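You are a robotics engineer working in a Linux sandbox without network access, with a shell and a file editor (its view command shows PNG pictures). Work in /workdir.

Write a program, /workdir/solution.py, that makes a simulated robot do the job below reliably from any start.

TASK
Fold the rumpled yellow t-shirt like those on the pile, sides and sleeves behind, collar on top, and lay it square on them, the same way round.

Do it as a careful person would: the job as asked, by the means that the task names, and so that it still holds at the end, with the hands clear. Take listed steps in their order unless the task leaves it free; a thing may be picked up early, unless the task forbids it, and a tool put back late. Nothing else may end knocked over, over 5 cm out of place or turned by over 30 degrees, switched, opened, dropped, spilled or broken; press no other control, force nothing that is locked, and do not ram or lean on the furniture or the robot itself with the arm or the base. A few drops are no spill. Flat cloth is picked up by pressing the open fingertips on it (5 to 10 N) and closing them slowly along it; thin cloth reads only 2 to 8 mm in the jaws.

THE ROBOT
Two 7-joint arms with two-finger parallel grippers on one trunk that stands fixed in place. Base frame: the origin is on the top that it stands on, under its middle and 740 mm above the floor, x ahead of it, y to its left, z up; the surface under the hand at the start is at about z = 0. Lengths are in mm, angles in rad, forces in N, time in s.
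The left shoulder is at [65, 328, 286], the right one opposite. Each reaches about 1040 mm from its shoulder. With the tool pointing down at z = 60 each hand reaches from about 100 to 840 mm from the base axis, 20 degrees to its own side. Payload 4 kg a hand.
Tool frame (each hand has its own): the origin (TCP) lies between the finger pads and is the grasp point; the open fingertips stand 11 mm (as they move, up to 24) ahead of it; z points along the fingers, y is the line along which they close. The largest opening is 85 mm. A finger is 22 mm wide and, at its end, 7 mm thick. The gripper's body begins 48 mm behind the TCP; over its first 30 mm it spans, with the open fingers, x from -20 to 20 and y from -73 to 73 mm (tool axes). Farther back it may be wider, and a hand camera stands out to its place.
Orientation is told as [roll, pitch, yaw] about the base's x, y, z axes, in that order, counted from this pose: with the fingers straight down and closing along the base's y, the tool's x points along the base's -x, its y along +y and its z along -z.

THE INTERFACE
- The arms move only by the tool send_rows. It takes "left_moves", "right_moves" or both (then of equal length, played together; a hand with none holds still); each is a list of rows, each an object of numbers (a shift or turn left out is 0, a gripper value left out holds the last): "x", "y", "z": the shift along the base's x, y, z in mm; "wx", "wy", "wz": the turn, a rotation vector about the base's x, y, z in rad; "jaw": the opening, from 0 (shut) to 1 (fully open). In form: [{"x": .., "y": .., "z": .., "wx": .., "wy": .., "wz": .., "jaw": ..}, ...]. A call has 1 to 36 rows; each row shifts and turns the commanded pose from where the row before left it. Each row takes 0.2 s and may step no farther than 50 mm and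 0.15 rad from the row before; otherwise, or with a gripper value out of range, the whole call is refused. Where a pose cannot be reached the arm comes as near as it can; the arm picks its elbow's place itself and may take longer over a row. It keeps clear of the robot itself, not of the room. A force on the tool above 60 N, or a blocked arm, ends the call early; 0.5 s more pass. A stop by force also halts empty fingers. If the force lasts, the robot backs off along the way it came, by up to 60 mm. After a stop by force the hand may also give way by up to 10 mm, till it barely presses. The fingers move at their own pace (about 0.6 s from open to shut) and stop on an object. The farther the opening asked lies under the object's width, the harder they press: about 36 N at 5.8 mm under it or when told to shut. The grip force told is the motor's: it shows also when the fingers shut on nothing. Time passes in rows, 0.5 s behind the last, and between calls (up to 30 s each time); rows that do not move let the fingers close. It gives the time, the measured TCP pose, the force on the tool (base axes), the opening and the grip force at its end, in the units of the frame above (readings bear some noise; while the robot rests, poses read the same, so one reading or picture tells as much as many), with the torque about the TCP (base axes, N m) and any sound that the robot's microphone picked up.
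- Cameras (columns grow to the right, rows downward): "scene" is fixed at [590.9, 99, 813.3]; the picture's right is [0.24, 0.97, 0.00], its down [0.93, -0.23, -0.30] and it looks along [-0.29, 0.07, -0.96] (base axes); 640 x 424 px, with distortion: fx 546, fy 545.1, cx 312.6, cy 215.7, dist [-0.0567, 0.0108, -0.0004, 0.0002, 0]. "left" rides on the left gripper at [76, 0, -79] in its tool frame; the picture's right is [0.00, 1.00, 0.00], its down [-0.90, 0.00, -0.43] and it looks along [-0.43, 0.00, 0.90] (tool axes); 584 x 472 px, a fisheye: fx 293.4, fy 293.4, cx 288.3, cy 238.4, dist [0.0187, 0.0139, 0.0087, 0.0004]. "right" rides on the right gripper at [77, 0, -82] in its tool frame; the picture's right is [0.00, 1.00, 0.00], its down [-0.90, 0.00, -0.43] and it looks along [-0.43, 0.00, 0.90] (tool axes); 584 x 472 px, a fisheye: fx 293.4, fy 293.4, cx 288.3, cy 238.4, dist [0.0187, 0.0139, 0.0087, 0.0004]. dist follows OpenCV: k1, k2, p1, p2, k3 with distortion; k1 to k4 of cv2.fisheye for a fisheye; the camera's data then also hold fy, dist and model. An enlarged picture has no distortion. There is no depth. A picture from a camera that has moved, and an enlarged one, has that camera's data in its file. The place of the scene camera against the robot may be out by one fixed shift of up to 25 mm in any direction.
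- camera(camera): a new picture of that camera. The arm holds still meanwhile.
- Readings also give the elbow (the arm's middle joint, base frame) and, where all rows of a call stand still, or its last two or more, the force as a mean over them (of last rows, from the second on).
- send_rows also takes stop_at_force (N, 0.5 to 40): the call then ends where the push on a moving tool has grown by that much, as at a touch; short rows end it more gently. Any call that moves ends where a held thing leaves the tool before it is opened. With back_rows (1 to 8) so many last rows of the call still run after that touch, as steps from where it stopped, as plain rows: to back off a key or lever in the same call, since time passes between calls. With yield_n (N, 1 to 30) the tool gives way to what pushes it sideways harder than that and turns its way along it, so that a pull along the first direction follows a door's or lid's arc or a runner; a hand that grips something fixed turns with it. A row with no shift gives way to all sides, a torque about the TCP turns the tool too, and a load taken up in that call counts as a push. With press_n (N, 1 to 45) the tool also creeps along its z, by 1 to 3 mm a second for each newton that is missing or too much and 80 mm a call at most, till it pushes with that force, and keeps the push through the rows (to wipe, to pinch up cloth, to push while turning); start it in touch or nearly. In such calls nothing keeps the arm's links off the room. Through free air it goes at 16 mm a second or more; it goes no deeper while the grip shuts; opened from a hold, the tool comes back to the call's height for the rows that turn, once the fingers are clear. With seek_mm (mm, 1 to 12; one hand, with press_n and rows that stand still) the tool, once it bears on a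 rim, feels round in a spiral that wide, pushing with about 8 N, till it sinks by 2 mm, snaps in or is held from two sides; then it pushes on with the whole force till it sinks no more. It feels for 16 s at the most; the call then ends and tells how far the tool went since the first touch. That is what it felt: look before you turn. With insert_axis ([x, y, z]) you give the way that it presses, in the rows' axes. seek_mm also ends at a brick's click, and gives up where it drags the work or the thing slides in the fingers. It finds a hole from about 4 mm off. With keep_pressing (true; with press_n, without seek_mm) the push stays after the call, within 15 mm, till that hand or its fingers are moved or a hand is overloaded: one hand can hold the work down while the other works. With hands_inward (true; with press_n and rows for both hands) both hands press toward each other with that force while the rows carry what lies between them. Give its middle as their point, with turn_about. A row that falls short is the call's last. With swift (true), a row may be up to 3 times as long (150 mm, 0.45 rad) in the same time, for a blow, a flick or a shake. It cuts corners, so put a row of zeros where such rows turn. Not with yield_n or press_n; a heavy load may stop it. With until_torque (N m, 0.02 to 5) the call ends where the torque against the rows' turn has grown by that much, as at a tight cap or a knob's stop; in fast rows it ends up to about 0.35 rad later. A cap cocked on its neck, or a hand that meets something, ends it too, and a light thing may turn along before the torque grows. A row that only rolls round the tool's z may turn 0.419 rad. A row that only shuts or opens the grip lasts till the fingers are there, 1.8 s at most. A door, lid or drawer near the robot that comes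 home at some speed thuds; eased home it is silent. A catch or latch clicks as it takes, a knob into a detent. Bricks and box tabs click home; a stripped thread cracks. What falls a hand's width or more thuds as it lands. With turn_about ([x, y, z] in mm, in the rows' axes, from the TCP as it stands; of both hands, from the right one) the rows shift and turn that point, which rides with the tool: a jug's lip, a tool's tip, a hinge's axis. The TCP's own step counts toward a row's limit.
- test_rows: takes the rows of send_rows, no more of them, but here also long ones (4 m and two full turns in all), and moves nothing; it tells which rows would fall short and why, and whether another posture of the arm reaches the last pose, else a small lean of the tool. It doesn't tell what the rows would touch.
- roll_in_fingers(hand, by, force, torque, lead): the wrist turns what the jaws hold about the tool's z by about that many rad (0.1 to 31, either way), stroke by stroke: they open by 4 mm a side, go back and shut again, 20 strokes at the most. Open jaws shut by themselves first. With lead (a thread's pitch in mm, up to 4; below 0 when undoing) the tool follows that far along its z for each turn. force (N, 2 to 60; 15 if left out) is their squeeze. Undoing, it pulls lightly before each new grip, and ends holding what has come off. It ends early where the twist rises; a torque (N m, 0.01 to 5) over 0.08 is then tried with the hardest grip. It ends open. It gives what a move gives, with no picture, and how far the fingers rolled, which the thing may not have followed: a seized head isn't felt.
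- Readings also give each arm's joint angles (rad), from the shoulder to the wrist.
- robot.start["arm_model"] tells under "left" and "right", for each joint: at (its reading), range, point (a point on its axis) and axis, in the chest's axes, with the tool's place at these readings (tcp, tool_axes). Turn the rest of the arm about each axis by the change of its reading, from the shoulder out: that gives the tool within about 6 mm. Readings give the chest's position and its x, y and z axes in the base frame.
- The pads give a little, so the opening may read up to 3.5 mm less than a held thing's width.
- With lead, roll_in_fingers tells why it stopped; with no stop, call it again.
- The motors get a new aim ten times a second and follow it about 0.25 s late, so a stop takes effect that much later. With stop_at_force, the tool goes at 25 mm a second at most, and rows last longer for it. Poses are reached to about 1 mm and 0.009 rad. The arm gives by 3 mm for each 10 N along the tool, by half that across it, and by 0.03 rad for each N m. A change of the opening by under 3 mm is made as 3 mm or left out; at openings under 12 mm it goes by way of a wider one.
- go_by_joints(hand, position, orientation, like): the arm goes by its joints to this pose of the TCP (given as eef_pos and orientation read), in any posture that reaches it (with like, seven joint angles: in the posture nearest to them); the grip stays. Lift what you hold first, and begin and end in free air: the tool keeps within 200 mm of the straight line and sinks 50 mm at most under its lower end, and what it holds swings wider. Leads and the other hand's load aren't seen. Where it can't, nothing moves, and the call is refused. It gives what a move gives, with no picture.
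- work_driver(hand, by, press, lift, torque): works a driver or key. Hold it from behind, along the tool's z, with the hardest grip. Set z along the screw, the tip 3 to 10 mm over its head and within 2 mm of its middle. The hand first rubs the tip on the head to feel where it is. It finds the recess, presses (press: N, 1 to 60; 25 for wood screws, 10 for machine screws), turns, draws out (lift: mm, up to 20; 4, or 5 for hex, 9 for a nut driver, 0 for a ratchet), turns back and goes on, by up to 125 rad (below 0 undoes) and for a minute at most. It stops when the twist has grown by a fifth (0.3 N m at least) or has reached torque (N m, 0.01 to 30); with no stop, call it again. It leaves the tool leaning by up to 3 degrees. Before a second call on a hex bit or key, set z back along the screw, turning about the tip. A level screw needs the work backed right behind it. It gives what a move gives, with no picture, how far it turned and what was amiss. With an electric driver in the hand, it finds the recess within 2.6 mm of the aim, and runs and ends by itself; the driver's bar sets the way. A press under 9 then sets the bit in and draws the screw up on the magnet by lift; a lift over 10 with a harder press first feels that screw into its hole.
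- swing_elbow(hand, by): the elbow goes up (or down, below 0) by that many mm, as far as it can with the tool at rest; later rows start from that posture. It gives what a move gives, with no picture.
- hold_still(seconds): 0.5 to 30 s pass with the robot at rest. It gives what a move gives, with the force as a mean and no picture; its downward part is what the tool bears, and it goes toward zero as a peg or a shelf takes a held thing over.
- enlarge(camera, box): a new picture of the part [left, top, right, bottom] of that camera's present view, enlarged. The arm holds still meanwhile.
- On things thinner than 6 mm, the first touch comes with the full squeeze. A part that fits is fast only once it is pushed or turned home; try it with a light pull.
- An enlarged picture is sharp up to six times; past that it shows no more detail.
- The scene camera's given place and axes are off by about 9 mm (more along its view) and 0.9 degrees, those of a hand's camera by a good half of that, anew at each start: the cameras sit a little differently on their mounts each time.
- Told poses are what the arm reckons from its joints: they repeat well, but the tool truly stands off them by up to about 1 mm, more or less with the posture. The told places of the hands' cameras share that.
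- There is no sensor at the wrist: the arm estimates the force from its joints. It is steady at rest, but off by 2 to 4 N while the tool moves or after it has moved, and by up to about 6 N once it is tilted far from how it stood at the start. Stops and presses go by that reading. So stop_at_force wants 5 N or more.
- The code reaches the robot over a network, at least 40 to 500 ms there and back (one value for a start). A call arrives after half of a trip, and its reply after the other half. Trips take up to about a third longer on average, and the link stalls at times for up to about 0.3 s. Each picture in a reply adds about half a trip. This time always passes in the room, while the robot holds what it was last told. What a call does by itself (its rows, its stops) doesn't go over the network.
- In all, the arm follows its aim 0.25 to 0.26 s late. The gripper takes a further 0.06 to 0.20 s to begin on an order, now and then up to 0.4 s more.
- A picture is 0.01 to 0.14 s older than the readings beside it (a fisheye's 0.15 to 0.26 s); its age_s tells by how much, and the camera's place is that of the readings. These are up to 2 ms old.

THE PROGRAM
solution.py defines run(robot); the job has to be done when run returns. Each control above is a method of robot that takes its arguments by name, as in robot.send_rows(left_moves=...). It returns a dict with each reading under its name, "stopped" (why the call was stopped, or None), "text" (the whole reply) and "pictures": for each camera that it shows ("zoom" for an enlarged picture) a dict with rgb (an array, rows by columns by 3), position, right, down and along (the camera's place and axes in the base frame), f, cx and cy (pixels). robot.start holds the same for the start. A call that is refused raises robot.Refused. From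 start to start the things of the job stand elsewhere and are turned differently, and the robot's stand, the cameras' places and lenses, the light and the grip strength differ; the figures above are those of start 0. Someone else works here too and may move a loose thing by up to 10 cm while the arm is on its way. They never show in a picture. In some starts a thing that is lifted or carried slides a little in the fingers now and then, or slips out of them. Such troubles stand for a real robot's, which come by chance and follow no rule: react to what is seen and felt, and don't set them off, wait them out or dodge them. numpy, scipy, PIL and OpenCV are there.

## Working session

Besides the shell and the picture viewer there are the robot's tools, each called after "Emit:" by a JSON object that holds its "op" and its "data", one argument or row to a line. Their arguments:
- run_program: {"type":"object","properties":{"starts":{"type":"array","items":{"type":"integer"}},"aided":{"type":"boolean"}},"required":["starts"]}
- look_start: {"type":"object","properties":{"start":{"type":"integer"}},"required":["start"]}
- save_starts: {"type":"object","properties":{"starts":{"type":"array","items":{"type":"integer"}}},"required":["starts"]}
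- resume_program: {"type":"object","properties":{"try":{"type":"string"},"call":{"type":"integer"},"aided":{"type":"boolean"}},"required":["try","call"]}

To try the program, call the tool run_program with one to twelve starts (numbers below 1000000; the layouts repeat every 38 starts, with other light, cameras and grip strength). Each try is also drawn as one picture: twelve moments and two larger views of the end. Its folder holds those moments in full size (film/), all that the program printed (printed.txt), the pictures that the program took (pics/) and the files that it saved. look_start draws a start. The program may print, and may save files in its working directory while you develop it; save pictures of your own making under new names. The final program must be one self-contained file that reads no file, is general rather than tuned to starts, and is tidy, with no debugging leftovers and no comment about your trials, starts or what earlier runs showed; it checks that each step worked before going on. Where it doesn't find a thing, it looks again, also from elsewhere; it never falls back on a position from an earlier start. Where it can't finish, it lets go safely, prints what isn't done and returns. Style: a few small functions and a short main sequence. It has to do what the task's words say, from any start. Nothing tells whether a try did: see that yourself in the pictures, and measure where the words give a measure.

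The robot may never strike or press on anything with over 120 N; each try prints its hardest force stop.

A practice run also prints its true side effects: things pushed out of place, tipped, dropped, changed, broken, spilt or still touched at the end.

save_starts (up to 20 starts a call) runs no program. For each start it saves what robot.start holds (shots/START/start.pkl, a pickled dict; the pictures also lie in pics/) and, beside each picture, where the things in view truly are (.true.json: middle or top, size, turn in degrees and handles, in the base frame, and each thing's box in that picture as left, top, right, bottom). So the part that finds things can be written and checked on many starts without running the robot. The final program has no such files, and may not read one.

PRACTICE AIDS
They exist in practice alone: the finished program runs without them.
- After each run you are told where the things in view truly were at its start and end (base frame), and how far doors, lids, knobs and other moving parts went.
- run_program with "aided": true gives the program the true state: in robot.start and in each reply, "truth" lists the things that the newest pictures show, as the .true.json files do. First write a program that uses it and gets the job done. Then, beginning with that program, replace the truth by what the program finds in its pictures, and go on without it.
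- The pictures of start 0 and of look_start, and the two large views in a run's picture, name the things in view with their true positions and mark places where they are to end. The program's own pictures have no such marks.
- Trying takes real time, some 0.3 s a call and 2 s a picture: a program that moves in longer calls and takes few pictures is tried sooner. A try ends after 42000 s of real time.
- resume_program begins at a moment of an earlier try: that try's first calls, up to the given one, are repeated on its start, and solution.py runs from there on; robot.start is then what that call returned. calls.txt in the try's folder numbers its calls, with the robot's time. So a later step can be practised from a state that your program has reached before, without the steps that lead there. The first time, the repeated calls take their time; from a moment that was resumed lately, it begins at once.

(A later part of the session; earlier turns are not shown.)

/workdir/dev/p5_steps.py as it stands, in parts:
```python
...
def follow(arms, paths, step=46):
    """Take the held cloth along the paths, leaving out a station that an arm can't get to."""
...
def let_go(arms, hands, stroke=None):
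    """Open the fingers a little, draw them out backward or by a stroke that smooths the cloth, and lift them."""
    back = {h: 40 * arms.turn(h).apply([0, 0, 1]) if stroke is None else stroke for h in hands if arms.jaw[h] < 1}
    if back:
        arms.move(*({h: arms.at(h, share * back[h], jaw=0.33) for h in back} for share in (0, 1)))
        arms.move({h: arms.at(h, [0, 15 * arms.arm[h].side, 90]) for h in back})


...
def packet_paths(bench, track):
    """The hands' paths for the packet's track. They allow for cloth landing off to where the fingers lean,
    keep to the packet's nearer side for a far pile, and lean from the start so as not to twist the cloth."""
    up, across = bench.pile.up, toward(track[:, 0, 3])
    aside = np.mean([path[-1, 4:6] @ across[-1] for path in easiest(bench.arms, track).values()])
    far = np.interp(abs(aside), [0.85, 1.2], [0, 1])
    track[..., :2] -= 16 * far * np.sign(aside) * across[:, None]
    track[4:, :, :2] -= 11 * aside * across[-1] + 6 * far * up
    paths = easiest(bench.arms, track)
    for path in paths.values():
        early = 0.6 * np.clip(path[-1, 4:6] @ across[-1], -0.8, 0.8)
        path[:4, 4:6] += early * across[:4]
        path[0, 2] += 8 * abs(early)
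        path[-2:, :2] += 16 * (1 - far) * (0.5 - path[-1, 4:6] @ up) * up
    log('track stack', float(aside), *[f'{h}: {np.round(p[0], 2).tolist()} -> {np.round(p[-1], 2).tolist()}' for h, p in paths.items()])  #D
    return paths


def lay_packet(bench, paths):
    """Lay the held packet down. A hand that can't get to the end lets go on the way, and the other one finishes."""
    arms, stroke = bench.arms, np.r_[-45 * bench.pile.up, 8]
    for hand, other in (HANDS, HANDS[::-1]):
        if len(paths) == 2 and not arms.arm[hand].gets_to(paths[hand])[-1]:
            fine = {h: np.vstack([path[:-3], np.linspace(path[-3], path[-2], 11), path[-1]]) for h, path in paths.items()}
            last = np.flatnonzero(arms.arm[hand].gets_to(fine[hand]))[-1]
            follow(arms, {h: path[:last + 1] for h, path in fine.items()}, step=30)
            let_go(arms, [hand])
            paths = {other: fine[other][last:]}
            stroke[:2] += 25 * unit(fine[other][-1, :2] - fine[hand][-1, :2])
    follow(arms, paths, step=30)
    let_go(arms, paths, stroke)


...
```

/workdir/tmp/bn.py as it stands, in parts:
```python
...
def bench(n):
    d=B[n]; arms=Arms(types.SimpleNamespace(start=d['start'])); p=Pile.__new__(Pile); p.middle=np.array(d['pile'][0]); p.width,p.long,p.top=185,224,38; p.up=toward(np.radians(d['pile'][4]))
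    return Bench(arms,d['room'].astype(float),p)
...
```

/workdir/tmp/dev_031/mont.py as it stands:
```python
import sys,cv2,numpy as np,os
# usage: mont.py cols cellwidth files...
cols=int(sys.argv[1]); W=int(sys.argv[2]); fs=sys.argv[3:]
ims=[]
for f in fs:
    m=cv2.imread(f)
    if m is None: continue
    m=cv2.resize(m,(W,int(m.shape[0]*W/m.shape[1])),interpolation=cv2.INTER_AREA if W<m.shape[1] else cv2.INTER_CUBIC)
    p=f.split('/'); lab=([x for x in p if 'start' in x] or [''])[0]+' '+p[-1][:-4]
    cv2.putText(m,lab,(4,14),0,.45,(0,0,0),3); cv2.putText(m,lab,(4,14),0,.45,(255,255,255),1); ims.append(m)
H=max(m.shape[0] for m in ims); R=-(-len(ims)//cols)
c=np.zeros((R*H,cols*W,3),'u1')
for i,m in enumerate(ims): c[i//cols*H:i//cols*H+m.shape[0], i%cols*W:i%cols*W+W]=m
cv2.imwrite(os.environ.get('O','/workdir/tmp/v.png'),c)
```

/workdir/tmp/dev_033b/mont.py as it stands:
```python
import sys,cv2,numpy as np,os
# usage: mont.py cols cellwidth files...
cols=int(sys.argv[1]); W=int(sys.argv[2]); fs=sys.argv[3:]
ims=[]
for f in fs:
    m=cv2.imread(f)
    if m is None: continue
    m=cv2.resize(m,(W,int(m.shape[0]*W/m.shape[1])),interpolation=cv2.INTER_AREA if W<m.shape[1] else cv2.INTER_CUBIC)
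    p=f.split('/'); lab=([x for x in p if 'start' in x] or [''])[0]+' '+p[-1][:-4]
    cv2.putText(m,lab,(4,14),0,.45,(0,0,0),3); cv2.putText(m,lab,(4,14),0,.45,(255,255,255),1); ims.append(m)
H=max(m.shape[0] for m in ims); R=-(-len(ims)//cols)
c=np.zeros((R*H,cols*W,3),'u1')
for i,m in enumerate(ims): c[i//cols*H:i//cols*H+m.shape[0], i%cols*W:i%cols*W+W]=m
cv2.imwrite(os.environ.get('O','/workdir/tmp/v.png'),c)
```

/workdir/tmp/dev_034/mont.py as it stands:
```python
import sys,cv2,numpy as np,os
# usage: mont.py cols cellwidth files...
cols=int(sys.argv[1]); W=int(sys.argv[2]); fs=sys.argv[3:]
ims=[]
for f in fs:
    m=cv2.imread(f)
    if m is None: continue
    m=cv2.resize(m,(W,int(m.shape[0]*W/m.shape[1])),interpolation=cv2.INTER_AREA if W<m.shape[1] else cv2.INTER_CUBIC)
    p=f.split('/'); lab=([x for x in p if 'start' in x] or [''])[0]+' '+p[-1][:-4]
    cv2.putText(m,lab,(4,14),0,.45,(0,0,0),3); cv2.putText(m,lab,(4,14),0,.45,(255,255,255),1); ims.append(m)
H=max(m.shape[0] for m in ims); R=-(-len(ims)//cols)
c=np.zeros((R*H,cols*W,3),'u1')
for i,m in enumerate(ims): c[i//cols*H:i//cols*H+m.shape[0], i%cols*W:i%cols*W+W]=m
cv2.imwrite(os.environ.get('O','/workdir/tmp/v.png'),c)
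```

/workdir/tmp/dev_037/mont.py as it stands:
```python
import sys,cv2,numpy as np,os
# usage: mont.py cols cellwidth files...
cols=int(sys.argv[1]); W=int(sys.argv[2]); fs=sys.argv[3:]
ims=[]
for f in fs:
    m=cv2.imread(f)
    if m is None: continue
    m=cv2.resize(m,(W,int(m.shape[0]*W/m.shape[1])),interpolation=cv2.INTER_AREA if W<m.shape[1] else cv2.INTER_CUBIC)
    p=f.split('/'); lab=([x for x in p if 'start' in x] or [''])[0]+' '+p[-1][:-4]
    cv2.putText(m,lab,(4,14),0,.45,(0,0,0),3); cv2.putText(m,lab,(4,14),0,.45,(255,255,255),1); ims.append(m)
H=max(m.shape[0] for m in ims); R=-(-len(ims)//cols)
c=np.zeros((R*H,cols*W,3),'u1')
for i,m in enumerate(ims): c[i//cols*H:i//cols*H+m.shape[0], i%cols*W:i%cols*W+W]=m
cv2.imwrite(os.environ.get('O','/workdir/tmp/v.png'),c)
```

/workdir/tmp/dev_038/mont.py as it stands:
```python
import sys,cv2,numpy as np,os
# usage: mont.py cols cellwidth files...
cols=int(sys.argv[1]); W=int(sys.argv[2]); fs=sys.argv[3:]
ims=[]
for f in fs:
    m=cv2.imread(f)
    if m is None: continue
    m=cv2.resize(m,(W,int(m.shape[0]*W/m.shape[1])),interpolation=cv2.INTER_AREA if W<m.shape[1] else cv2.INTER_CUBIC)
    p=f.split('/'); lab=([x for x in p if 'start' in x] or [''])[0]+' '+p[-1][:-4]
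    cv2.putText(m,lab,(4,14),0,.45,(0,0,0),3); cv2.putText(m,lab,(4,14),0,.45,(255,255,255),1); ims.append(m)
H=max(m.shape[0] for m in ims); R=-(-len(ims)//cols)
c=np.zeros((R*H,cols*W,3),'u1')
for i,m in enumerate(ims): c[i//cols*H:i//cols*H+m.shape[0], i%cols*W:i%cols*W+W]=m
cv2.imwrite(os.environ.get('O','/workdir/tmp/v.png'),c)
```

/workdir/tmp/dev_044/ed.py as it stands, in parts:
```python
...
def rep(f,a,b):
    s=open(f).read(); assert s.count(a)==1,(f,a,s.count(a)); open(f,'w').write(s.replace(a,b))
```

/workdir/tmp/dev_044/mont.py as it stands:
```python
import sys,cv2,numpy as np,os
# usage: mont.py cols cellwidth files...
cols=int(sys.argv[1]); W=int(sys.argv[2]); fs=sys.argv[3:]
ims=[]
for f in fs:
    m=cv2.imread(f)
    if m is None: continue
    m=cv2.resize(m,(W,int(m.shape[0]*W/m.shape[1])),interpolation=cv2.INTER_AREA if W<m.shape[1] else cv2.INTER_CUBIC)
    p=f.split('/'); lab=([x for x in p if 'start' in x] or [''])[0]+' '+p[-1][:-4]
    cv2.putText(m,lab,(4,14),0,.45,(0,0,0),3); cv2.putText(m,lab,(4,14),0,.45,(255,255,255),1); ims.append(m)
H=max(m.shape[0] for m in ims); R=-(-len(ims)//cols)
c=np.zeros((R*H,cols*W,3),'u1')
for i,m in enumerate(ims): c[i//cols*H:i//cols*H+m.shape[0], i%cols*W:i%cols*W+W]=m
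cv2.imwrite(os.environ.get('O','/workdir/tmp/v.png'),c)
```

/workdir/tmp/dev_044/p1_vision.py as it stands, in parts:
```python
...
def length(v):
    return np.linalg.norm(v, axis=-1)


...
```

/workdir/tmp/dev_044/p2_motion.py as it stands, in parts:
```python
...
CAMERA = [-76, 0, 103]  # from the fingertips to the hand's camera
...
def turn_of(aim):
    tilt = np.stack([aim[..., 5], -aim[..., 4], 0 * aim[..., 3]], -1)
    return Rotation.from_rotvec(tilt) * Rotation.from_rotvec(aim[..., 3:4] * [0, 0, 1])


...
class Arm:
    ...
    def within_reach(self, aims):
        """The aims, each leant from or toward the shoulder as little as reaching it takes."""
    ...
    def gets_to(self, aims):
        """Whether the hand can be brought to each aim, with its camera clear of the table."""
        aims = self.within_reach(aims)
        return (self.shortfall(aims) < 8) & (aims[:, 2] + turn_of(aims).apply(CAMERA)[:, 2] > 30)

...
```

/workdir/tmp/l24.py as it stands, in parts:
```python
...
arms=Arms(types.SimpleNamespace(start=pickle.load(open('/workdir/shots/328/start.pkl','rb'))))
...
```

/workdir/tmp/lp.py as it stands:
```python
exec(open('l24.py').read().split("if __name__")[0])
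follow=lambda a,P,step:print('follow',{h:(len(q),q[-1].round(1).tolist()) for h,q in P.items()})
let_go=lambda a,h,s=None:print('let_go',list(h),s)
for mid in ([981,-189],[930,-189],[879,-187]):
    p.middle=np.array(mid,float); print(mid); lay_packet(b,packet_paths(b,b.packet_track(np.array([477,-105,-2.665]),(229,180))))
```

View /workdir/tmp/v.png

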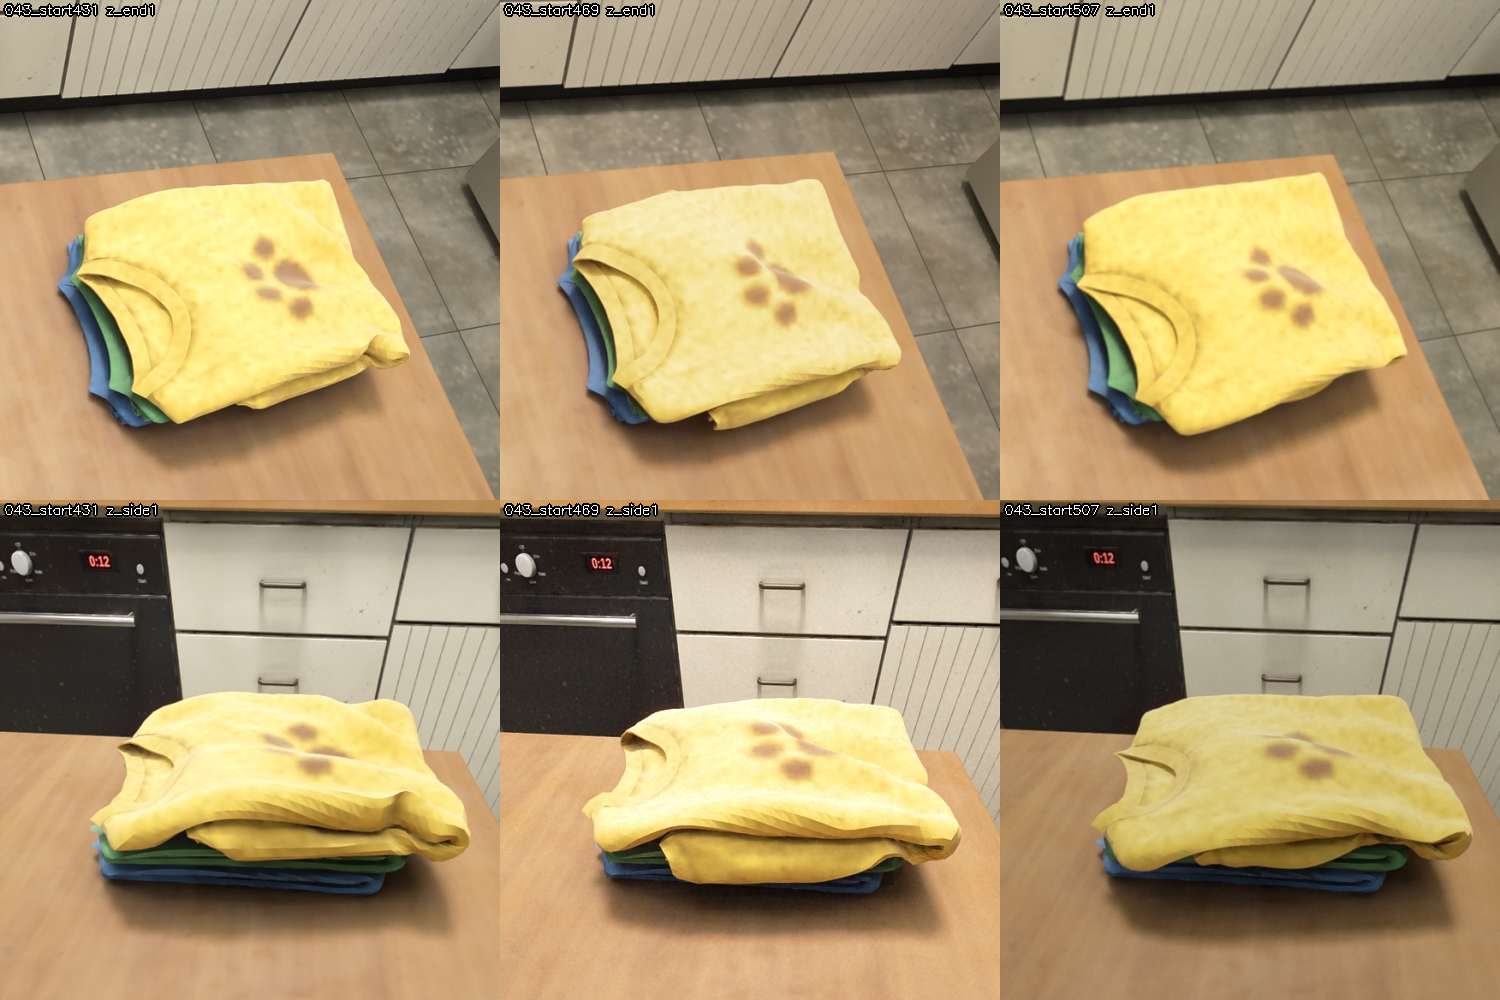

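```bash
cd /workdir/tmp; python3 ends.py 043; cat ../dev/mk.py; cd ..; for s in 480 518 556 428 430; do grep -E "^track stack" runs/043_start$s/log.txt | cut -c1-330; done; python3 dev/mont.py 4 400 runs/043_start{480,518,556,428}/z_end1.png runs/043_start{480,518,556,428}/z_side1.png
cd tmp; cat > l38b.py <<'E'
src=open('l38.py').read().split("    print(n,d")[0]
src+='''    Q={h:np.vstack([q,q[-1]+[*(-45*p.up),8,0,0,0,0]]) for h,q in P.items()}
    if p.middle[0]>570: print(n,p.middle.round(),round(pl[4]),*[(h,arms.arm[h].gets_to(q).astype(int)[-3:],length(arms.arm[h].within_reach(q)[-3:,4:6]),(q[:,2]+turn_of(arms.arm[h].within_reach(q)).apply(CAMERA)[:,2])[-3:].round()) for h,q in Q.items()])
'''
exec(src)
E
python3 l38b.py
```

```text
428 {'ROUNDS': 2} fold [[-124, -81], [-120, 93]] collar [[98, -78], [100, 97]] neck [107.   8.] z 56.0 top 79.0 open 0.31 | seen [-85.22, 99.4] [-128.78, 110.16] loose 10.2 fill 0.84
430 {'ROUNDS': 2} fold [[-112, -84], [-120, 96]] collar [[97, -91], [91, 109]] neck [106.  13.] z 53.0 top 73.0 open 0.34 | seen [-88.17, 108.92] [-117.48, 110.83] loose 8.62 fill 0.89
431 {'ROUNDS': 2} fold [[-124, -73], [-126, 98]] collar [[91, -84], [80, 101]] neck [95. 13.] z 55.0 top 78.0 open 0.29 | seen [-84.8, 97.47] [-125.22, 98.62] loose 5.02 fill 0.89
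440 {'ROUNDS': 2} fold [[-110, -85], [-105, 98]] collar [[116, -72], [104, 101]] neck [119.   6.] z 54.0 top 74.0 open 0.31 | seen [-78.38, 101.37] [-110.49, 113.43] loose 3.34 fill 0.92
442 no end ['TROUBLE the hands did not get to the cloth', 'TROUBLE the shirt does not come to lie flat', 'TROUBLE the shirt does not come to lie flat']
446 {'ROUNDS': 2} fold [[-114, -97], [-126, 91]] collar [[95, -82], [93, 102]] neck [103.   9.] z 56.0 top 77.0 open 0.31 | seen [-87.0, 98.65] [-119.49, 112.46] loose 6.69 fill 0.93
449 {'ROUNDS': 2} fold [[-121, -84], [-120, 91]] collar [[103, -84], [95, 89]] neck [105.   1.] z 56.0 top 77.0 open 0.29 | seen [-79.3, 88.63] [-117.59, 111.09] loose 4.36 fill 0.94
469 {'ROUNDS': 2} fold [[-118, -78], [-122, 92]] collar [[95, -82], [93, 94]] neck [99.  5.] z 55.0 top 79.0 open 0.29 | seen [-78.49, 107.71] [-112.08, 98.56] loose 4.98 fill 0.89
480 {'ROUNDS': 2} fold [[-121, -83], [-103, 104]] collar [[104, -89], [112, 96]] neck [119.  -4.] z 56.0 top 79.0 open 0.32 | seen [-88.4, 92.98] [-119.35, 110.76] loose 7.26 fill 0.91
507 {'ROUNDS': 2} fold [[-118, -79], [-126, 93]] collar [[95, -79], [77, 107]] neck [94. 21.] z 55.0 top 76.0 open 0.3 | seen [-81.6, 103.74] [-123.65, 98.51] loose 4.63 fill 0.89
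518 {'ROUNDS': 2} fold [[-132, -78], [-109, 109]] collar [[105, -92], [108, 104]] neck [118.   7.] z 54.0 top 87.0 open 0.34 | seen [-95.46, 108.07] [-130.17, 110.52] loose 5.27 fill 0.91
556 {'ROUNDS': 2} fold [[-123, -77], [-108, 93]] collar [[111, -75], [98, 109]] neck [118.  13.] z 54.0 top 83.0 open 0.31 | seen [-83.78, 103.72] [-126.9, 107.05] loose 3.72 fill 0.9
import sys,pickle
# mk.py "{start: cfg, ...}"  -> solution.py with a debug lookup of settings by start
cfg=eval(sys.argv[1]) if len(sys.argv)>1 else {}
keys={}; common=eval(sys.argv[2]) if len(sys.argv)>2 else {}
for s,c in cfg.items():
    d=pickle.load(open(f'/workdir/shots/{s}/start.pkl','rb'))
    keys[round(float(d['pictures']['scene']['position'][0]*7+d['pictures']['scene']['position'][1]))]=c
assert len(keys)==len(cfg)
src=''.join(open('/workdir/dev/'+f).read() for f in ('p1_vision.py','p0_debug.py','p2_motion.py','p3_look.py','p4_plan.py','p5_steps.py'))
src+=f"\n\ndef configure(robot):\n    p=robot.start['pictures']['scene']['position']\n    CFG.update({common}); CFG.update({keys}.get(round(float(p[0]*7+p[1])),{{}})); log('cfg', CFG); globals().update({{k:v for k,v in CFG.items() if k.isupper()}})\n"
open('/workdir/solution.py','w').write(src)
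track stack -1.31 left: [418.75, -48.04, 8.84, -0.85, 0.32, -0.36, 0.0] -> [896.99, -293.31, 60.0, 0.06, 1.33, -0.42, 0.0] right: [492.21, -131.98, 8.84, 2.29, 0.32, -0.36, 0.0] -> [1008.35, -286.85, 60.0, 3.2, 0.94, 0.64, 0.0]
track stack -1.31 left: [415.26, -40.48, 8.84, -1.12, 0.21, -0.43, 0.0] -> [891.86, -298.06, 60.0, 0.05, 1.33, -0.43, 0.0] right: [470.17, -152.92, 8.84, 2.03, 0.21, -0.43, 0.0] -> [1016.81, -291.48, 60.0, 3.19, 0.99, 0.64, 0.0]
track stack -1.31 left: [422.62, -54.88, 8.84, -0.94, 0.28, -0.39, 0.0] -> [895.47, -296.55, 60.0, 0.06, 1.32, -0.42, 0.0] right: [490.75, -148.08, 8.84, 2.2, 0.28, -0.39, 0.0] -> [1010.7, -289.35, 60.0, 3.2, 0.94, 0.64, 0.0]
track stack -0.81 right: [402.59, -84.0, 8.84, 1.29, 0.13, 0.46, 0.0] -> [848.81, 157.11, 64.0, 0.83, 0.39, 0.92, 0.0] left: [435.11, 28.93, 7.9, 4.43, 0.1, 0.35, 0.0] -> [922.98, 248.58, 64.0, 3.97, 0.55, 0.31, 0.0]
track stack -0.72 right: [390.58, -87.37, 8.84, 1.21, 0.17, 0.45, 0.0] -> [845.13, 87.6, 64.0, 0.83, 0.31, 0.81, 0.0] left: [433.72, 26.13, 7.72, 4.35, 0.12, 0.32, 0.0] -> [920.94, 182.83, 64.0, 3.97, 0.59, 0.23, 0.0]
3 [753. 204.] 138 ('right', array([1, 1, 1]), array([0.72, 0.74, 0.78]), array([125.,  97.,  98.])) ('left', array([1, 1, 1]), array([0.43, 0.46, 0.53]), array([213., 189., 196.]))
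4 [587. 382.] -173 ('right', array([1, 1, 1]), array([0.73, 0.78, 0.89]), array([121.,  91.,  87.])) ('left', array([1, 1, 1]), array([0.33, 0.25, 0.13]), array([191., 169., 180.]))
10 [823. 274.] 137 ('right', array([1, 1, 1]), array([0.98, 1.01, 1.09]), array([87., 59., 56.])) ('left', array([1, 1, 1]), array([0.61, 0.64, 0.75]), array([215., 190., 195.]))
12 [821. 203.] 136 ('right', array([1, 1, 1]), array([0.86, 0.88, 0.93]), array([104.,  76.,  76.])) ('left', array([1, 1, 1]), array([0.59, 0.64, 0.75]), array([213., 188., 192.]))
13 [ 881. -189.] 93 ('left', array([1, 1, 0]), array([1.01, 1.11, 1.34]), array([77., 42., 24.])) ('right', array([1, 1, 1]), array([0.86, 0.86, 0.9 ]), array([191., 169., 177.]))
14 [680. 275.] 136 ('right', array([1, 1, 1]), array([0.71, 0.71, 0.75]), array([153., 127., 127.])) ('left', array([1, 1, 1]), array([0.38, 0.38, 0.42]), array([207., 186., 197.]))
21 [682. 415.] 137 ('right', array([1, 1, 1]), array([0.95, 0.94, 1.  ]), array([112.,  89.,  88.])) ('left', array([1, 1, 1]), array([0.46, 0.45, 0.49]), array([205., 184., 196.]))
22 [753. 273.] 138 ('right', array([1, 1, 1]), array([0.83, 0.83, 0.9 ]), array([115.,  90.,  87.])) ('left', array([1, 1, 1]), array([0.44, 0.48, 0.55]), array([218., 194., 202.]))
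24 [ 981. -189.] 93 ('left', array([0, 0, 0]), array([1.43, 1.39, 1.42]), array([28.,  8., 14.])) ('right', array([1, 1, 1]), array([1.15, 1.18, 1.24]), array([184., 160., 165.]))
25 [682. 276.] 138 ('right', array([1, 1, 1]), array([0.71, 0.72, 0.75]), array([133., 105., 108.])) ('left', array([1, 1, 1]), array([0.37, 0.37, 0.41]), array([208., 186., 197.]))
27 [687. 206.] 136 ('right', array([1, 1, 1]), array([0.65, 0.64, 0.67]), array([136., 111., 112.])) ('left', array([1, 1, 1]), array([0.34, 0.35, 0.4 ]), array([201., 179., 188.]))
31 [588. 376.] -176 ('right', array([1, 1, 1]), array([0.72, 0.77, 0.86]), array([120.,  91.,  90.])) ('left', array([1, 1, 1]), array([0.3 , 0.25, 0.12]), array([193., 171., 182.]))
37 [611. 344.] 137 ('right', array([1, 1, 1]), array([0.71, 0.71, 0.73]), array([154., 128., 131.])) ('left', array([1, 1, 1]), array([0.46, 0.42, 0.4 ]), array([193., 174., 189.]))
```

View /workdir/tmp/v.png

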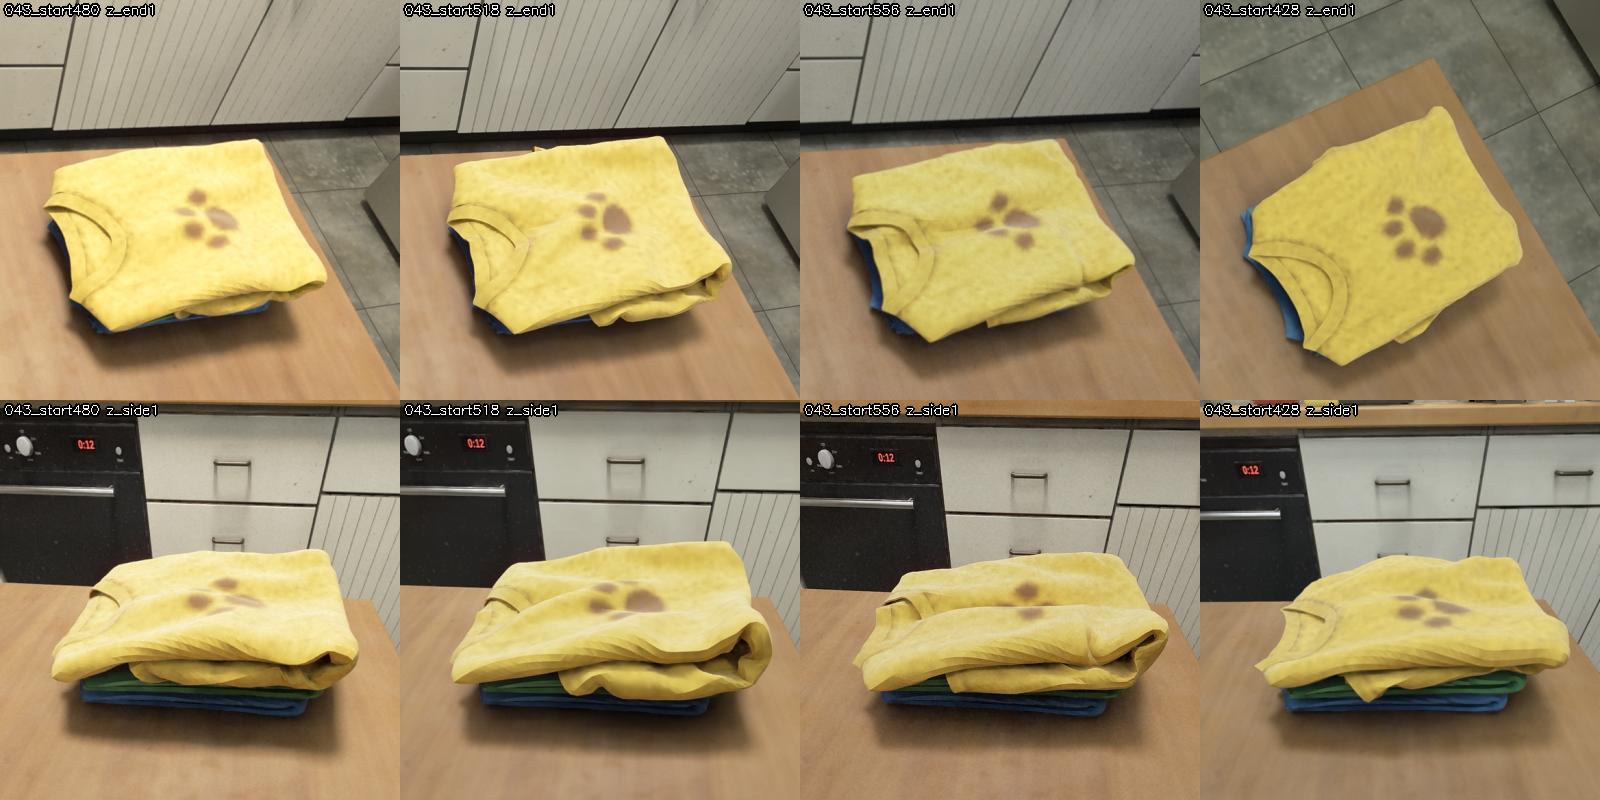

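Emit:
{"op": "save_starts", "data": {
  "starts": [13,51,89,127,165,203,241,279,317,355,393,545]
}}

```text
shots/13: start.pkl, pics/000_scene.true.json, pics/000_right.true.json, pics/000_left.true.json
shots/51: start.pkl, pics/000_scene.true.json, pics/000_right.true.json, pics/000_left.true.json
shots/89: start.pkl, pics/000_scene.true.json, pics/000_right.true.json, pics/000_left.true.json
shots/127: start.pkl, pics/000_scene.true.json, pics/000_right.true.json, pics/000_left.true.json
shots/165: start.pkl, pics/000_scene.true.json, pics/000_right.true.json, pics/000_left.true.json
shots/203: start.pkl, pics/000_scene.true.json, pics/000_right.true.json, pics/000_left.true.json
shots/241: start.pkl, pics/000_scene.true.json, pics/000_right.true.json, pics/000_left.true.json
shots/279: start.pkl, pics/000_scene.true.json, pics/000_right.true.json, pics/000_left.true.json
shots/317: start.pkl, pics/000_scene.true.json, pics/000_right.true.json, pics/000_left.true.json
shots/355: start.pkl, pics/000_scene.true.json, pics/000_right.true.json, pics/000_left.true.json
shots/393: start.pkl, pics/000_scene.true.json, pics/000_right.true.json, pics/000_left.true.json
shots/545: start.pkl, pics/000_scene.true.json, pics/000_right.true.json, pics/000_left.true.json
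```

```bash
cd /workdir/dev; cat ed.py; cat final.py
```

```text
def sub(f,a,b,new):
    s=open(f).read(); i=s.index(a); j=s.index(b,i) if b else len(s); open(f,'w').write(s[:i]+new+s[j:])
def rep(f,a,b):
    s=open(f).read(); assert s.count(a)==1,(f,a,s.count(a)); open(f,'w').write(s.replace(a,b))
import re
src=''.join(open('/workdir/dev/'+f).read() for f in ('p1_vision.py','p2_motion.py','p3_look.py','p4_plan.py','p5_steps.py'))
src=''.join(l for l in src.splitlines(True) if not l.rstrip().endswith('#D'))
src=src.replace("""        reply = self.robot.camera(camera=hand)
        pic = corrected(reply['pictures'][hand],""","""        pic = corrected(self.robot.camera(camera=hand)['pictures'][hand],""")
src=re.sub(r'\n\n\n(    \S)',r'\n\n\1',src); src=re.sub(r'\n{4,}','\n\n\n',src)
src=src.replace('except Trouble as why:','except Trouble:')
assert not re.search(r'CFG|\blog\(\'|truth|\bshow\(',src)
open('/workdir/solution.py','w').write(src); compile(src,'s','exec'); print(src.count('\n'),'lines, longest',max(map(len,src.splitlines())))
```

```bash
cd /workdir/dev; python3 - <<'E'
from ed import *
f='p5_steps.py'
rep(f,"not arms.arm[hand].gets_to(paths[hand])[-1]:","not arms.arm[hand].gets_to(paths[hand] + [*stroke, 0, 0, 0, 0])[-1]:")
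rep(f,"last = np.flatnonzero(arms.arm[hand].gets_to(fine[hand]))[-1]\n","last = np.flatnonzero(arms.arm[hand].gets_to(fine[hand][:-1]))[-1]\n            if CFG.get('v') == 'A': last += 1  #D\n")
rep(f,"    follow(arms, paths, step=30)\n    let_go(arms, paths, stroke)","    if CFG.get('v') == 'A': stroke = np.r_[-45 * bench.pile.up, 8]  #D\n    follow(arms, paths, step=30)\n    let_go(arms, paths, stroke)")
rep(f,"    far = np.interp(abs(aside), [0.85, 1.2], [0, 1])\n","    far = np.interp(abs(aside), [0.85, 1.2], [0, 1])\n    if CFG.get('v') == 'C': far = 0.7  #D\n")
E
cd ../tmp; python3 lp.py; cd ../dev; python3 mk.py "{s:dict(v='ABC'[i%3]) for i,s in enumerate([13, 51, 89, 127, 165, 203, 241, 279, 317, 355, 393, 545])}" "dict(ROUNDS=1)"
```

```text
[981, -189]
follow {'left': (14, [896.6, -240.0, 111.7, 0.0, 1.3, -0.3, 0.0]), 'right': (14, [1008.5, -235.1, 111.7, 3.2, 0.9, 0.7, 0.0])}
let_go ['left'] None
follow {'right': (5, [1010.8, -288.3, 60.0, 3.2, 0.9, 0.6, 0.0])}
let_go ['right'] [ 26.94 -43.87   8.  ]
[930, -189]
follow {'left': (17, [854.5, -257.4, 84.0, 0.0, 1.2, -0.3, 0.0]), 'right': (17, [966.6, -258.5, 84.0, 3.2, 0.7, 0.7, 0.0])}
let_go ['left'] None
follow {'right': (2, [967.8, -286.5, 60.0, 3.2, 0.7, 0.6, 0.0])}
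let_go ['right'] [ 26.96 -45.21   8.  ]
[879, -187]
follow {'left': (17, [815.1, -243.8, 84.0, 0.0, 1.0, -0.2, 0.0]), 'right': (17, [927.6, -253.4, 84.0, 3.2, 0.5, 0.7, 0.0])}
let_go ['left'] None
follow {'right': (2, [928.8, -281.4, 60.0, 3.2, 0.6, 0.6, 0.0])}
let_go ['right'] [ 26.87 -47.08   8.  ]
Traceback (most recent call last):
  File "/workdir/dev/mk.py", line 8, in <module>
    assert len(keys)==len(cfg)
           ^^^^^^^^^^^^^^^^^^^
AssertionError
```

```bash
cd /workdir/dev; sed -i 's/\[0\]\*7+/[0]*71+/g' mk.py; python3 mk.py "{s:dict(v='ABC'[i%3]) for i,s in enumerate([13, 51, 89, 127, 165, 203, 241, 279, 317, 355, 393, 545])}" "dict(ROUNDS=1)"; tail -3 ../solution.py; python3 -c "compile(open('/workdir/solution.py').read(),'s','exec')"
```

```text
def configure(robot):
    p=robot.start['pictures']['scene']['position']
    CFG.update({'ROUNDS': 1}); CFG.update({18853: {'v': 'A'}, 27699: {'v': 'B'}, 28007: {'v': 'C'}, 14538: {'v': 'A'}, 14196: {'v': 'B'}, 28961: {'v': 'C'}, 25345: {'v': 'A'}, 14638: {'v': 'B'}, 59437: {'v': 'C'}, 20176: {'v': 'A'}, 34141: {'v': 'B'}, 42655: {'v': 'C'}}.get(round(float(p[0]*71+p[1])),{})); log('cfg', CFG); globals().update({k:v for k,v in CFG.items() if k.isupper()})
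```

Emit:
{"op": "run_program", "data": {
  "starts": [13,51,89,127,165,203,241,279,317,355,393,545],
  "aided": true
}}

```text
start 13: the program ran to its end; ended at 317 s after 129 calls; force stops 0; side effects: none; picture: runs/051_start13/film.png
truly, at the start (base frame, mm): yellow t-shirt middle [541.0, -187.0, 32.0], its own corners (two of the hem, then the upper outer ends) [[511.0, -113.0, 1.0], [542.0, -179.0, 1.0], [463.0, -265.0, 1.0], [596.0, -110.0, 1.0]], the middle of its top edge [546.0, -273.0, 5.0], 21% lying open
truly, at the end (base frame, mm): yellow t-shirt middle [884.0, -199.0, 56.0], its own corners (two of the hem, then the upper outer ends) [[814.0, -121.0, 50.0], [938.0, -133.0, 51.0], [935.0, -185.0, 65.0], [861.0, -165.0, 57.0]], the middle of its top edge [887.0, -75.0, 43.0], 29% lying open

start 51: the program ran to its end; ended at 446 s after 173 calls; force stops 0; side effects: none; picture: runs/051_start51/film.png
truly, at the start (base frame, mm): yellow t-shirt middle [541.0, -187.0, 32.0], its own corners (two of the hem, then the upper outer ends) [[511.0, -113.0, 1.0], [542.0, -179.0, 1.0], [463.0, -265.0, 1.0], [596.0, -110.0, 1.0]], the middle of its top edge [546.0, -273.0, 5.0], 21% lying open
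truly, at the end (base frame, mm): yellow t-shirt middle [870.0, -208.0, 49.0], its own corners (two of the hem, then the upper outer ends) [[811.0, -126.0, 40.0], [971.0, -176.0, 47.0], [995.0, -178.0, 54.0], [859.0, -155.0, 50.0]], the middle of its top edge [885.0, -81.0, 43.0], 32% lying open
Not done: the shirt does not lie neatly folded on the pile (a pinch missed the cloth).

start 89: the program ran to its end; ended at 357 s after 133 calls; force stops 0; side effects: none; picture: runs/051_start89/film.png
truly, at the start (base frame, mm): yellow t-shirt middle [541.0, -187.0, 32.0], its own corners (two of the hem, then the upper outer ends) [[511.0, -113.0, 1.0], [542.0, -179.0, 1.0], [463.0, -265.0, 1.0], [596.0, -110.0, 1.0]], the middle of its top edge [546.0, -274.0, 5.0], 21% lying open
truly, at the end (base frame, mm): yellow t-shirt middle [880.0, -203.0, 54.0], its own corners (two of the hem, then the upper outer ends) [[810.0, -127.0, 49.0], [960.0, -140.0, 47.0], [903.0, -193.0, 54.0], [827.0, -163.0, 53.0]], the middle of its top edge [890.0, -73.0, 43.0], 32% lying open

start 127: the program ran to its end; ended at 342 s after 132 calls; force stops 0; side effects: none; picture: runs/051_start127/film.png
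truly, at the start (base frame, mm): yellow t-shirt middle [541.0, -187.0, 32.0], its own corners (two of the hem, then the upper outer ends) [[511.0, -113.0, 1.0], [542.0, -179.0, 1.0], [463.0, -265.0, 1.0], [596.0, -110.0, 1.0]], the middle of its top edge [546.0, -273.0, 5.0], 21% lying open
truly, at the end (base frame, mm): yellow t-shirt middle [875.0, -197.0, 55.0], its own corners (two of the hem, then the upper outer ends) [[813.0, -122.0, 47.0], [946.0, -133.0, 55.0], [920.0, -146.0, 51.0], [838.0, -169.0, 55.0]], the middle of its top edge [872.0, -74.0, 42.0], 30% lying open

start 165: the program ran to its end; ended at 377 s after 133 calls; force stops 0; side effects: none; picture: runs/051_start165/film.png
truly, at the start (base frame, mm): yellow t-shirt middle [541.0, -187.0, 32.0], its own corners (two of the hem, then the upper outer ends) [[511.0, -113.0, 1.0], [542.0, -179.0, 1.0], [463.0, -265.0, 1.0], [596.0, -110.0, 1.0]], the middle of its top edge [546.0, -273.0, 5.0], 21% lying open
truly, at the end (base frame, mm): yellow t-shirt middle [881.0, -188.0, 56.0], its own corners (two of the hem, then the upper outer ends) [[809.0, -109.0, 49.0], [956.0, -129.0, 58.0], [949.0, -166.0, 68.0], [869.0, -159.0, 54.0]], the middle of its top edge [896.0, -68.0, 38.0], 30% lying open

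start 203: the program ran to its end; ended at 395 s after 133 calls; force stops 0; side effects: none; picture: runs/051_start203/film.png
truly, at the start (base frame, mm): yellow t-shirt middle [541.0, -187.0, 32.0], its own corners (two of the hem, then the upper outer ends) [[511.0, -113.0, 1.0], [542.0, -179.0, 1.0], [463.0, -265.0, 1.0], [596.0, -110.0, 1.0]], the middle of its top edge [546.0, -273.0, 5.0], 21% lying open
truly, at the end (base frame, mm): yellow t-shirt middle [873.0, -201.0, 55.0], its own corners (two of the hem, then the upper outer ends) [[794.0, -132.0, 46.0], [954.0, -126.0, 48.0], [945.0, -176.0, 60.0], [854.0, -174.0, 45.0]], the middle of its top edge [874.0, -77.0, 43.0], 31% lying open

start 241: the program ran to its end; ended at 338 s after 132 calls; force stops 0; side effects: none; picture: runs/051_start241/film.png
truly, at the start (base frame, mm): yellow t-shirt middle [541.0, -187.0, 32.0], its own corners (two of the hem, then the upper outer ends) [[511.0, -113.0, 1.0], [542.0, -179.0, 1.0], [463.0, -265.0, 1.0], [596.0, -110.0, 1.0]], the middle of its top edge [546.0, -273.0, 5.0], 21% lying open
truly, at the end (base frame, mm): yellow t-shirt middle [879.0, -199.0, 56.0], its own corners (two of the hem, then the upper outer ends) [[825.0, -130.0, 47.0], [926.0, -152.0, 44.0], [960.0, -151.0, 48.0], [876.0, -152.0, 44.0]], the middle of its top edge [871.0, -69.0, 41.0], 30% lying open

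start 279: the program ran to its end; ended at 346 s after 133 calls; force stops 0; side effects: none; picture: runs/051_start279/film.png
truly, at the start (base frame, mm): yellow t-shirt middle [541.0, -187.0, 32.0], its own corners (two of the hem, then the upper outer ends) [[511.0, -113.0, 1.0], [542.0, -179.0, 1.0], [463.0, -265.0, 1.0], [596.0, -110.0, 1.0]], the middle of its top edge [546.0, -273.0, 5.0], 21% lying open
truly, at the end (base frame, mm): yellow t-shirt middle [879.0, -193.0, 56.0], its own corners (two of the hem, then the upper outer ends) [[791.0, -123.0, 45.0], [944.0, -133.0, 53.0], [882.0, -160.0, 53.0], [834.0, -145.0, 54.0]], the middle of its top edge [890.0, -69.0, 41.0], 30% lying open

start 317: the program ran to its end; ended at 372 s after 133 calls; force stops 0; side effects: none; picture: runs/051_start317/film.png
truly, at the start (base frame, mm): yellow t-shirt middle [541.0, -187.0, 32.0], its own corners (two of the hem, then the upper outer ends) [[511.0, -113.0, 1.0], [542.0, -179.0, 1.0], [463.0, -265.0, 1.0], [596.0, -110.0, 1.0]], the middle of its top edge [546.0, -274.0, 5.0], 21% lying open
truly, at the end (base frame, mm): yellow t-shirt middle [870.0, -200.0, 55.0], its own corners (two of the hem, then the upper outer ends) [[800.0, -132.0, 54.0], [937.0, -127.0, 59.0], [899.0, -200.0, 49.0], [812.0, -153.0, 54.0]], the middle of its top edge [874.0, -76.0, 43.0], 30% lying open

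start 355: the program ran to its end; ended at 331 s after 133 calls; force stops 0; side effects: none; picture: runs/051_start355/film.png
truly, at the start (base frame, mm): yellow t-shirt middle [541.0, -187.0, 32.0], its own corners (two of the hem, then the upper outer ends) [[511.0, -113.0, 1.0], [542.0, -179.0, 1.0], [463.0, -265.0, 1.0], [596.0, -110.0, 1.0]], the middle of its top edge [546.0, -273.0, 5.0], 21% lying open
truly, at the end (base frame, mm): yellow t-shirt middle [879.0, -201.0, 57.0], its own corners (two of the hem, then the upper outer ends) [[805.0, -121.0, 47.0], [948.0, -135.0, 53.0], [950.0, -195.0, 62.0], [848.0, -174.0, 48.0]], the middle of its top edge [880.0, -79.0, 43.0], 29% lying open

start 393: the program ran to its end; ended at 341 s after 136 calls; force stops 0; side effects: none; picture: runs/051_start393/film.png
truly, at the start (base frame, mm): yellow t-shirt middle [541.0, -187.0, 32.0], its own corners (two of the hem, then the upper outer ends) [[511.0, -113.0, 1.0], [542.0, -179.0, 1.0], [463.0, -265.0, 1.0], [596.0, -110.0, 1.0]], the middle of its top edge [546.0, -273.0, 5.0], 21% lying open
truly, at the end (base frame, mm): yellow t-shirt middle [885.0, -194.0, 54.0], its own corners (two of the hem, then the upper outer ends) [[811.0, -132.0, 48.0], [970.0, -130.0, 45.0], [890.0, -138.0, 52.0], [809.0, -128.0, 52.0]], the middle of its top edge [900.0, -66.0, 35.0], 32% lying open

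start 545: the program ran to its end; ended at 352 s after 131 calls; force stops 0; side effects: none; picture: runs/051_start545/film.png
truly, at the start (base frame, mm): yellow t-shirt middle [541.0, -187.0, 32.0], its own corners (two of the hem, then the upper outer ends) [[511.0, -113.0, 1.0], [542.0, -179.0, 1.0], [463.0, -265.0, 1.0], [596.0, -110.0, 1.0]], the middle of its top edge [546.0, -273.0, 5.0], 21% lying open
truly, at the end (base frame, mm): yellow t-shirt middle [875.0, -201.0, 56.0], its own corners (two of the hem, then the upper outer ends) [[813.0, -132.0, 51.0], [912.0, -133.0, 48.0], [933.0, -177.0, 52.0], [847.0, -169.0, 57.0]], the middle of its top edge [880.0, -79.0, 43.0], 30% lying open
```

```bash
cd /workdir; cp tmp/final_044.py solution.py; cd tmp; python3 ends.py 051 | sed "s/{'ROUNDS': 1, 'v': //" | sort -k2,2 -s; cd ..; grep -E "^(end|TROUBLE|MISSED|carry|packet)" runs/051_start51/log.txt | cut -c1-260; python3 dev/mont.py 4 400 runs/051_start{13,127,241,355,51,165,279,393,89,203,317,545}/z_end1.png
```

```text
13 'A'} fold [[-111, -67], [-92, 96]] collar [[96, -108], [112, 77]] neck [113. -12.] z 56.0 top 81.0 open 0.29 | seen [-94.22, 88.9] [-114.07, 112.99] loose 5.88 fill 0.91
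127 'A'} fold [[-113, -77], [-98, 97]] collar [[104, -89], [107, 91]] neck [114.   2.] z 55.0 top 80.0 open 0.3 | seen [-88.91, 103.5] [-111.99, 110.92] loose 4.59 fill 0.92
241 'A'} fold [[-117, -71], [-98, 92]] collar [[105, -89], [110, 96]] neck [120.   6.] z 56.0 top 82.0 open 0.3 | seen [-90.98, 93.86] [-111.59, 111.63] loose 7.4 fill 0.91
355 'A'} fold [[-111, -81], [-95, 97]] collar [[96, -96], [107, 86]] neck [109.  -4.] z 57.0 top 78.0 open 0.29 | seen [-93.5, 89.79] [-110.23, 112.28] loose 5.34 fill 0.91
51 'B'} fold [[-110, -89], [-135, 96]] collar [[105, -68], [62, 125]] neck [102.  37.] z 53.0 top 79.0 open 0.33 | seen [-86.47, 123.72] [-130.06, 110.32] loose 10.09 fill 0.87
165 'B'} fold [[-112, -81], [-78, 102]] collar [[99, -91], [114, 86]] neck [119. -20.] z 56.0 top 82.0 open 0.3 | seen [-96.39, 102.59] [-101.02, 112.97] loose 10.12 fill 0.9
279 'B'} fold [[-109, -77], [-87, 98]] collar [[98, -111], [119, 72]] neck [118. -17.] z 56.0 top 78.0 open 0.3 | seen [-94.22, 103.26] [-110.95, 113.9] loose 6.6 fill 0.88
393 'B'} fold [[-118, -77], [-97, 97]] collar [[92, -123], [123, 77]] neck [121. -23.] z 54.0 top 83.0 open 0.32 | seen [-105.05, 93.34] [-110.03, 112.95] loose 4.12 fill 0.91
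89 'C'} fold [[-125, -74], [-94, 101]] collar [[96, -102], [114, 82]] neck [116. -15.] z 54.0 top 81.0 open 0.32 | seen [-91.68, 103.77] [-117.46, 114.36] loose 4.96 fill 0.9
203 'C'} fold [[-108, -78], [-109, 97]] collar [[100, -91], [103, 100]] neck [112.   1.] z 55.0 top 80.0 open 0.31 | seen [-89.31, 112.6] [-114.14, 113.55] loose 6.31 fill 0.9
317 'C'} fold [[-109, -81], [-107, 99]] collar [[102, -84], [100, 96]] neck [113.   0.] z 55.0 top 80.0 open 0.3 | seen [-86.38, 109.92] [-113.46, 111.82] loose 3.99 fill 0.91
545 'C'} fold [[-117, -78], [-102, 97]] collar [[105, -87], [101, 101]] neck [110.  -5.] z 56.0 top 80.0 open 0.3 | seen [-79.14, 90.71] [-111.12, 107.97] loose 6.23 fill 0.9
packet [456.38, -5.2, -151.66] [-0.86, -105.73] [233.06, 98.16] [[-101.0, -101.0, -100.0, -101.0, -100.0, -102.0, -102.0, -103.0, -104.0, -104.0], [97.0, 98.0, 97.0, 94.0, 94.0, 95.0, 96.0, 95.0, 92.0, 90.0]]
packet [457.55, -4.59, -153.65] [-0.0, -99.95] [232.69, 102.0] [[9.0, 220.0], [1.0, 219.0], [1.0, 225.0]]
carry -0.06 229.81 196.45
end [-86.47, 123.72] [-130.06, 110.32] loose 10.09 fill 0.87
carry -0.09 225.19 205.76
MISSED
carry -0.01 225.19 220.29
MISSED
carry 0.07 225.19 224.48
TROUBLE a pinch missed the cloth
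```

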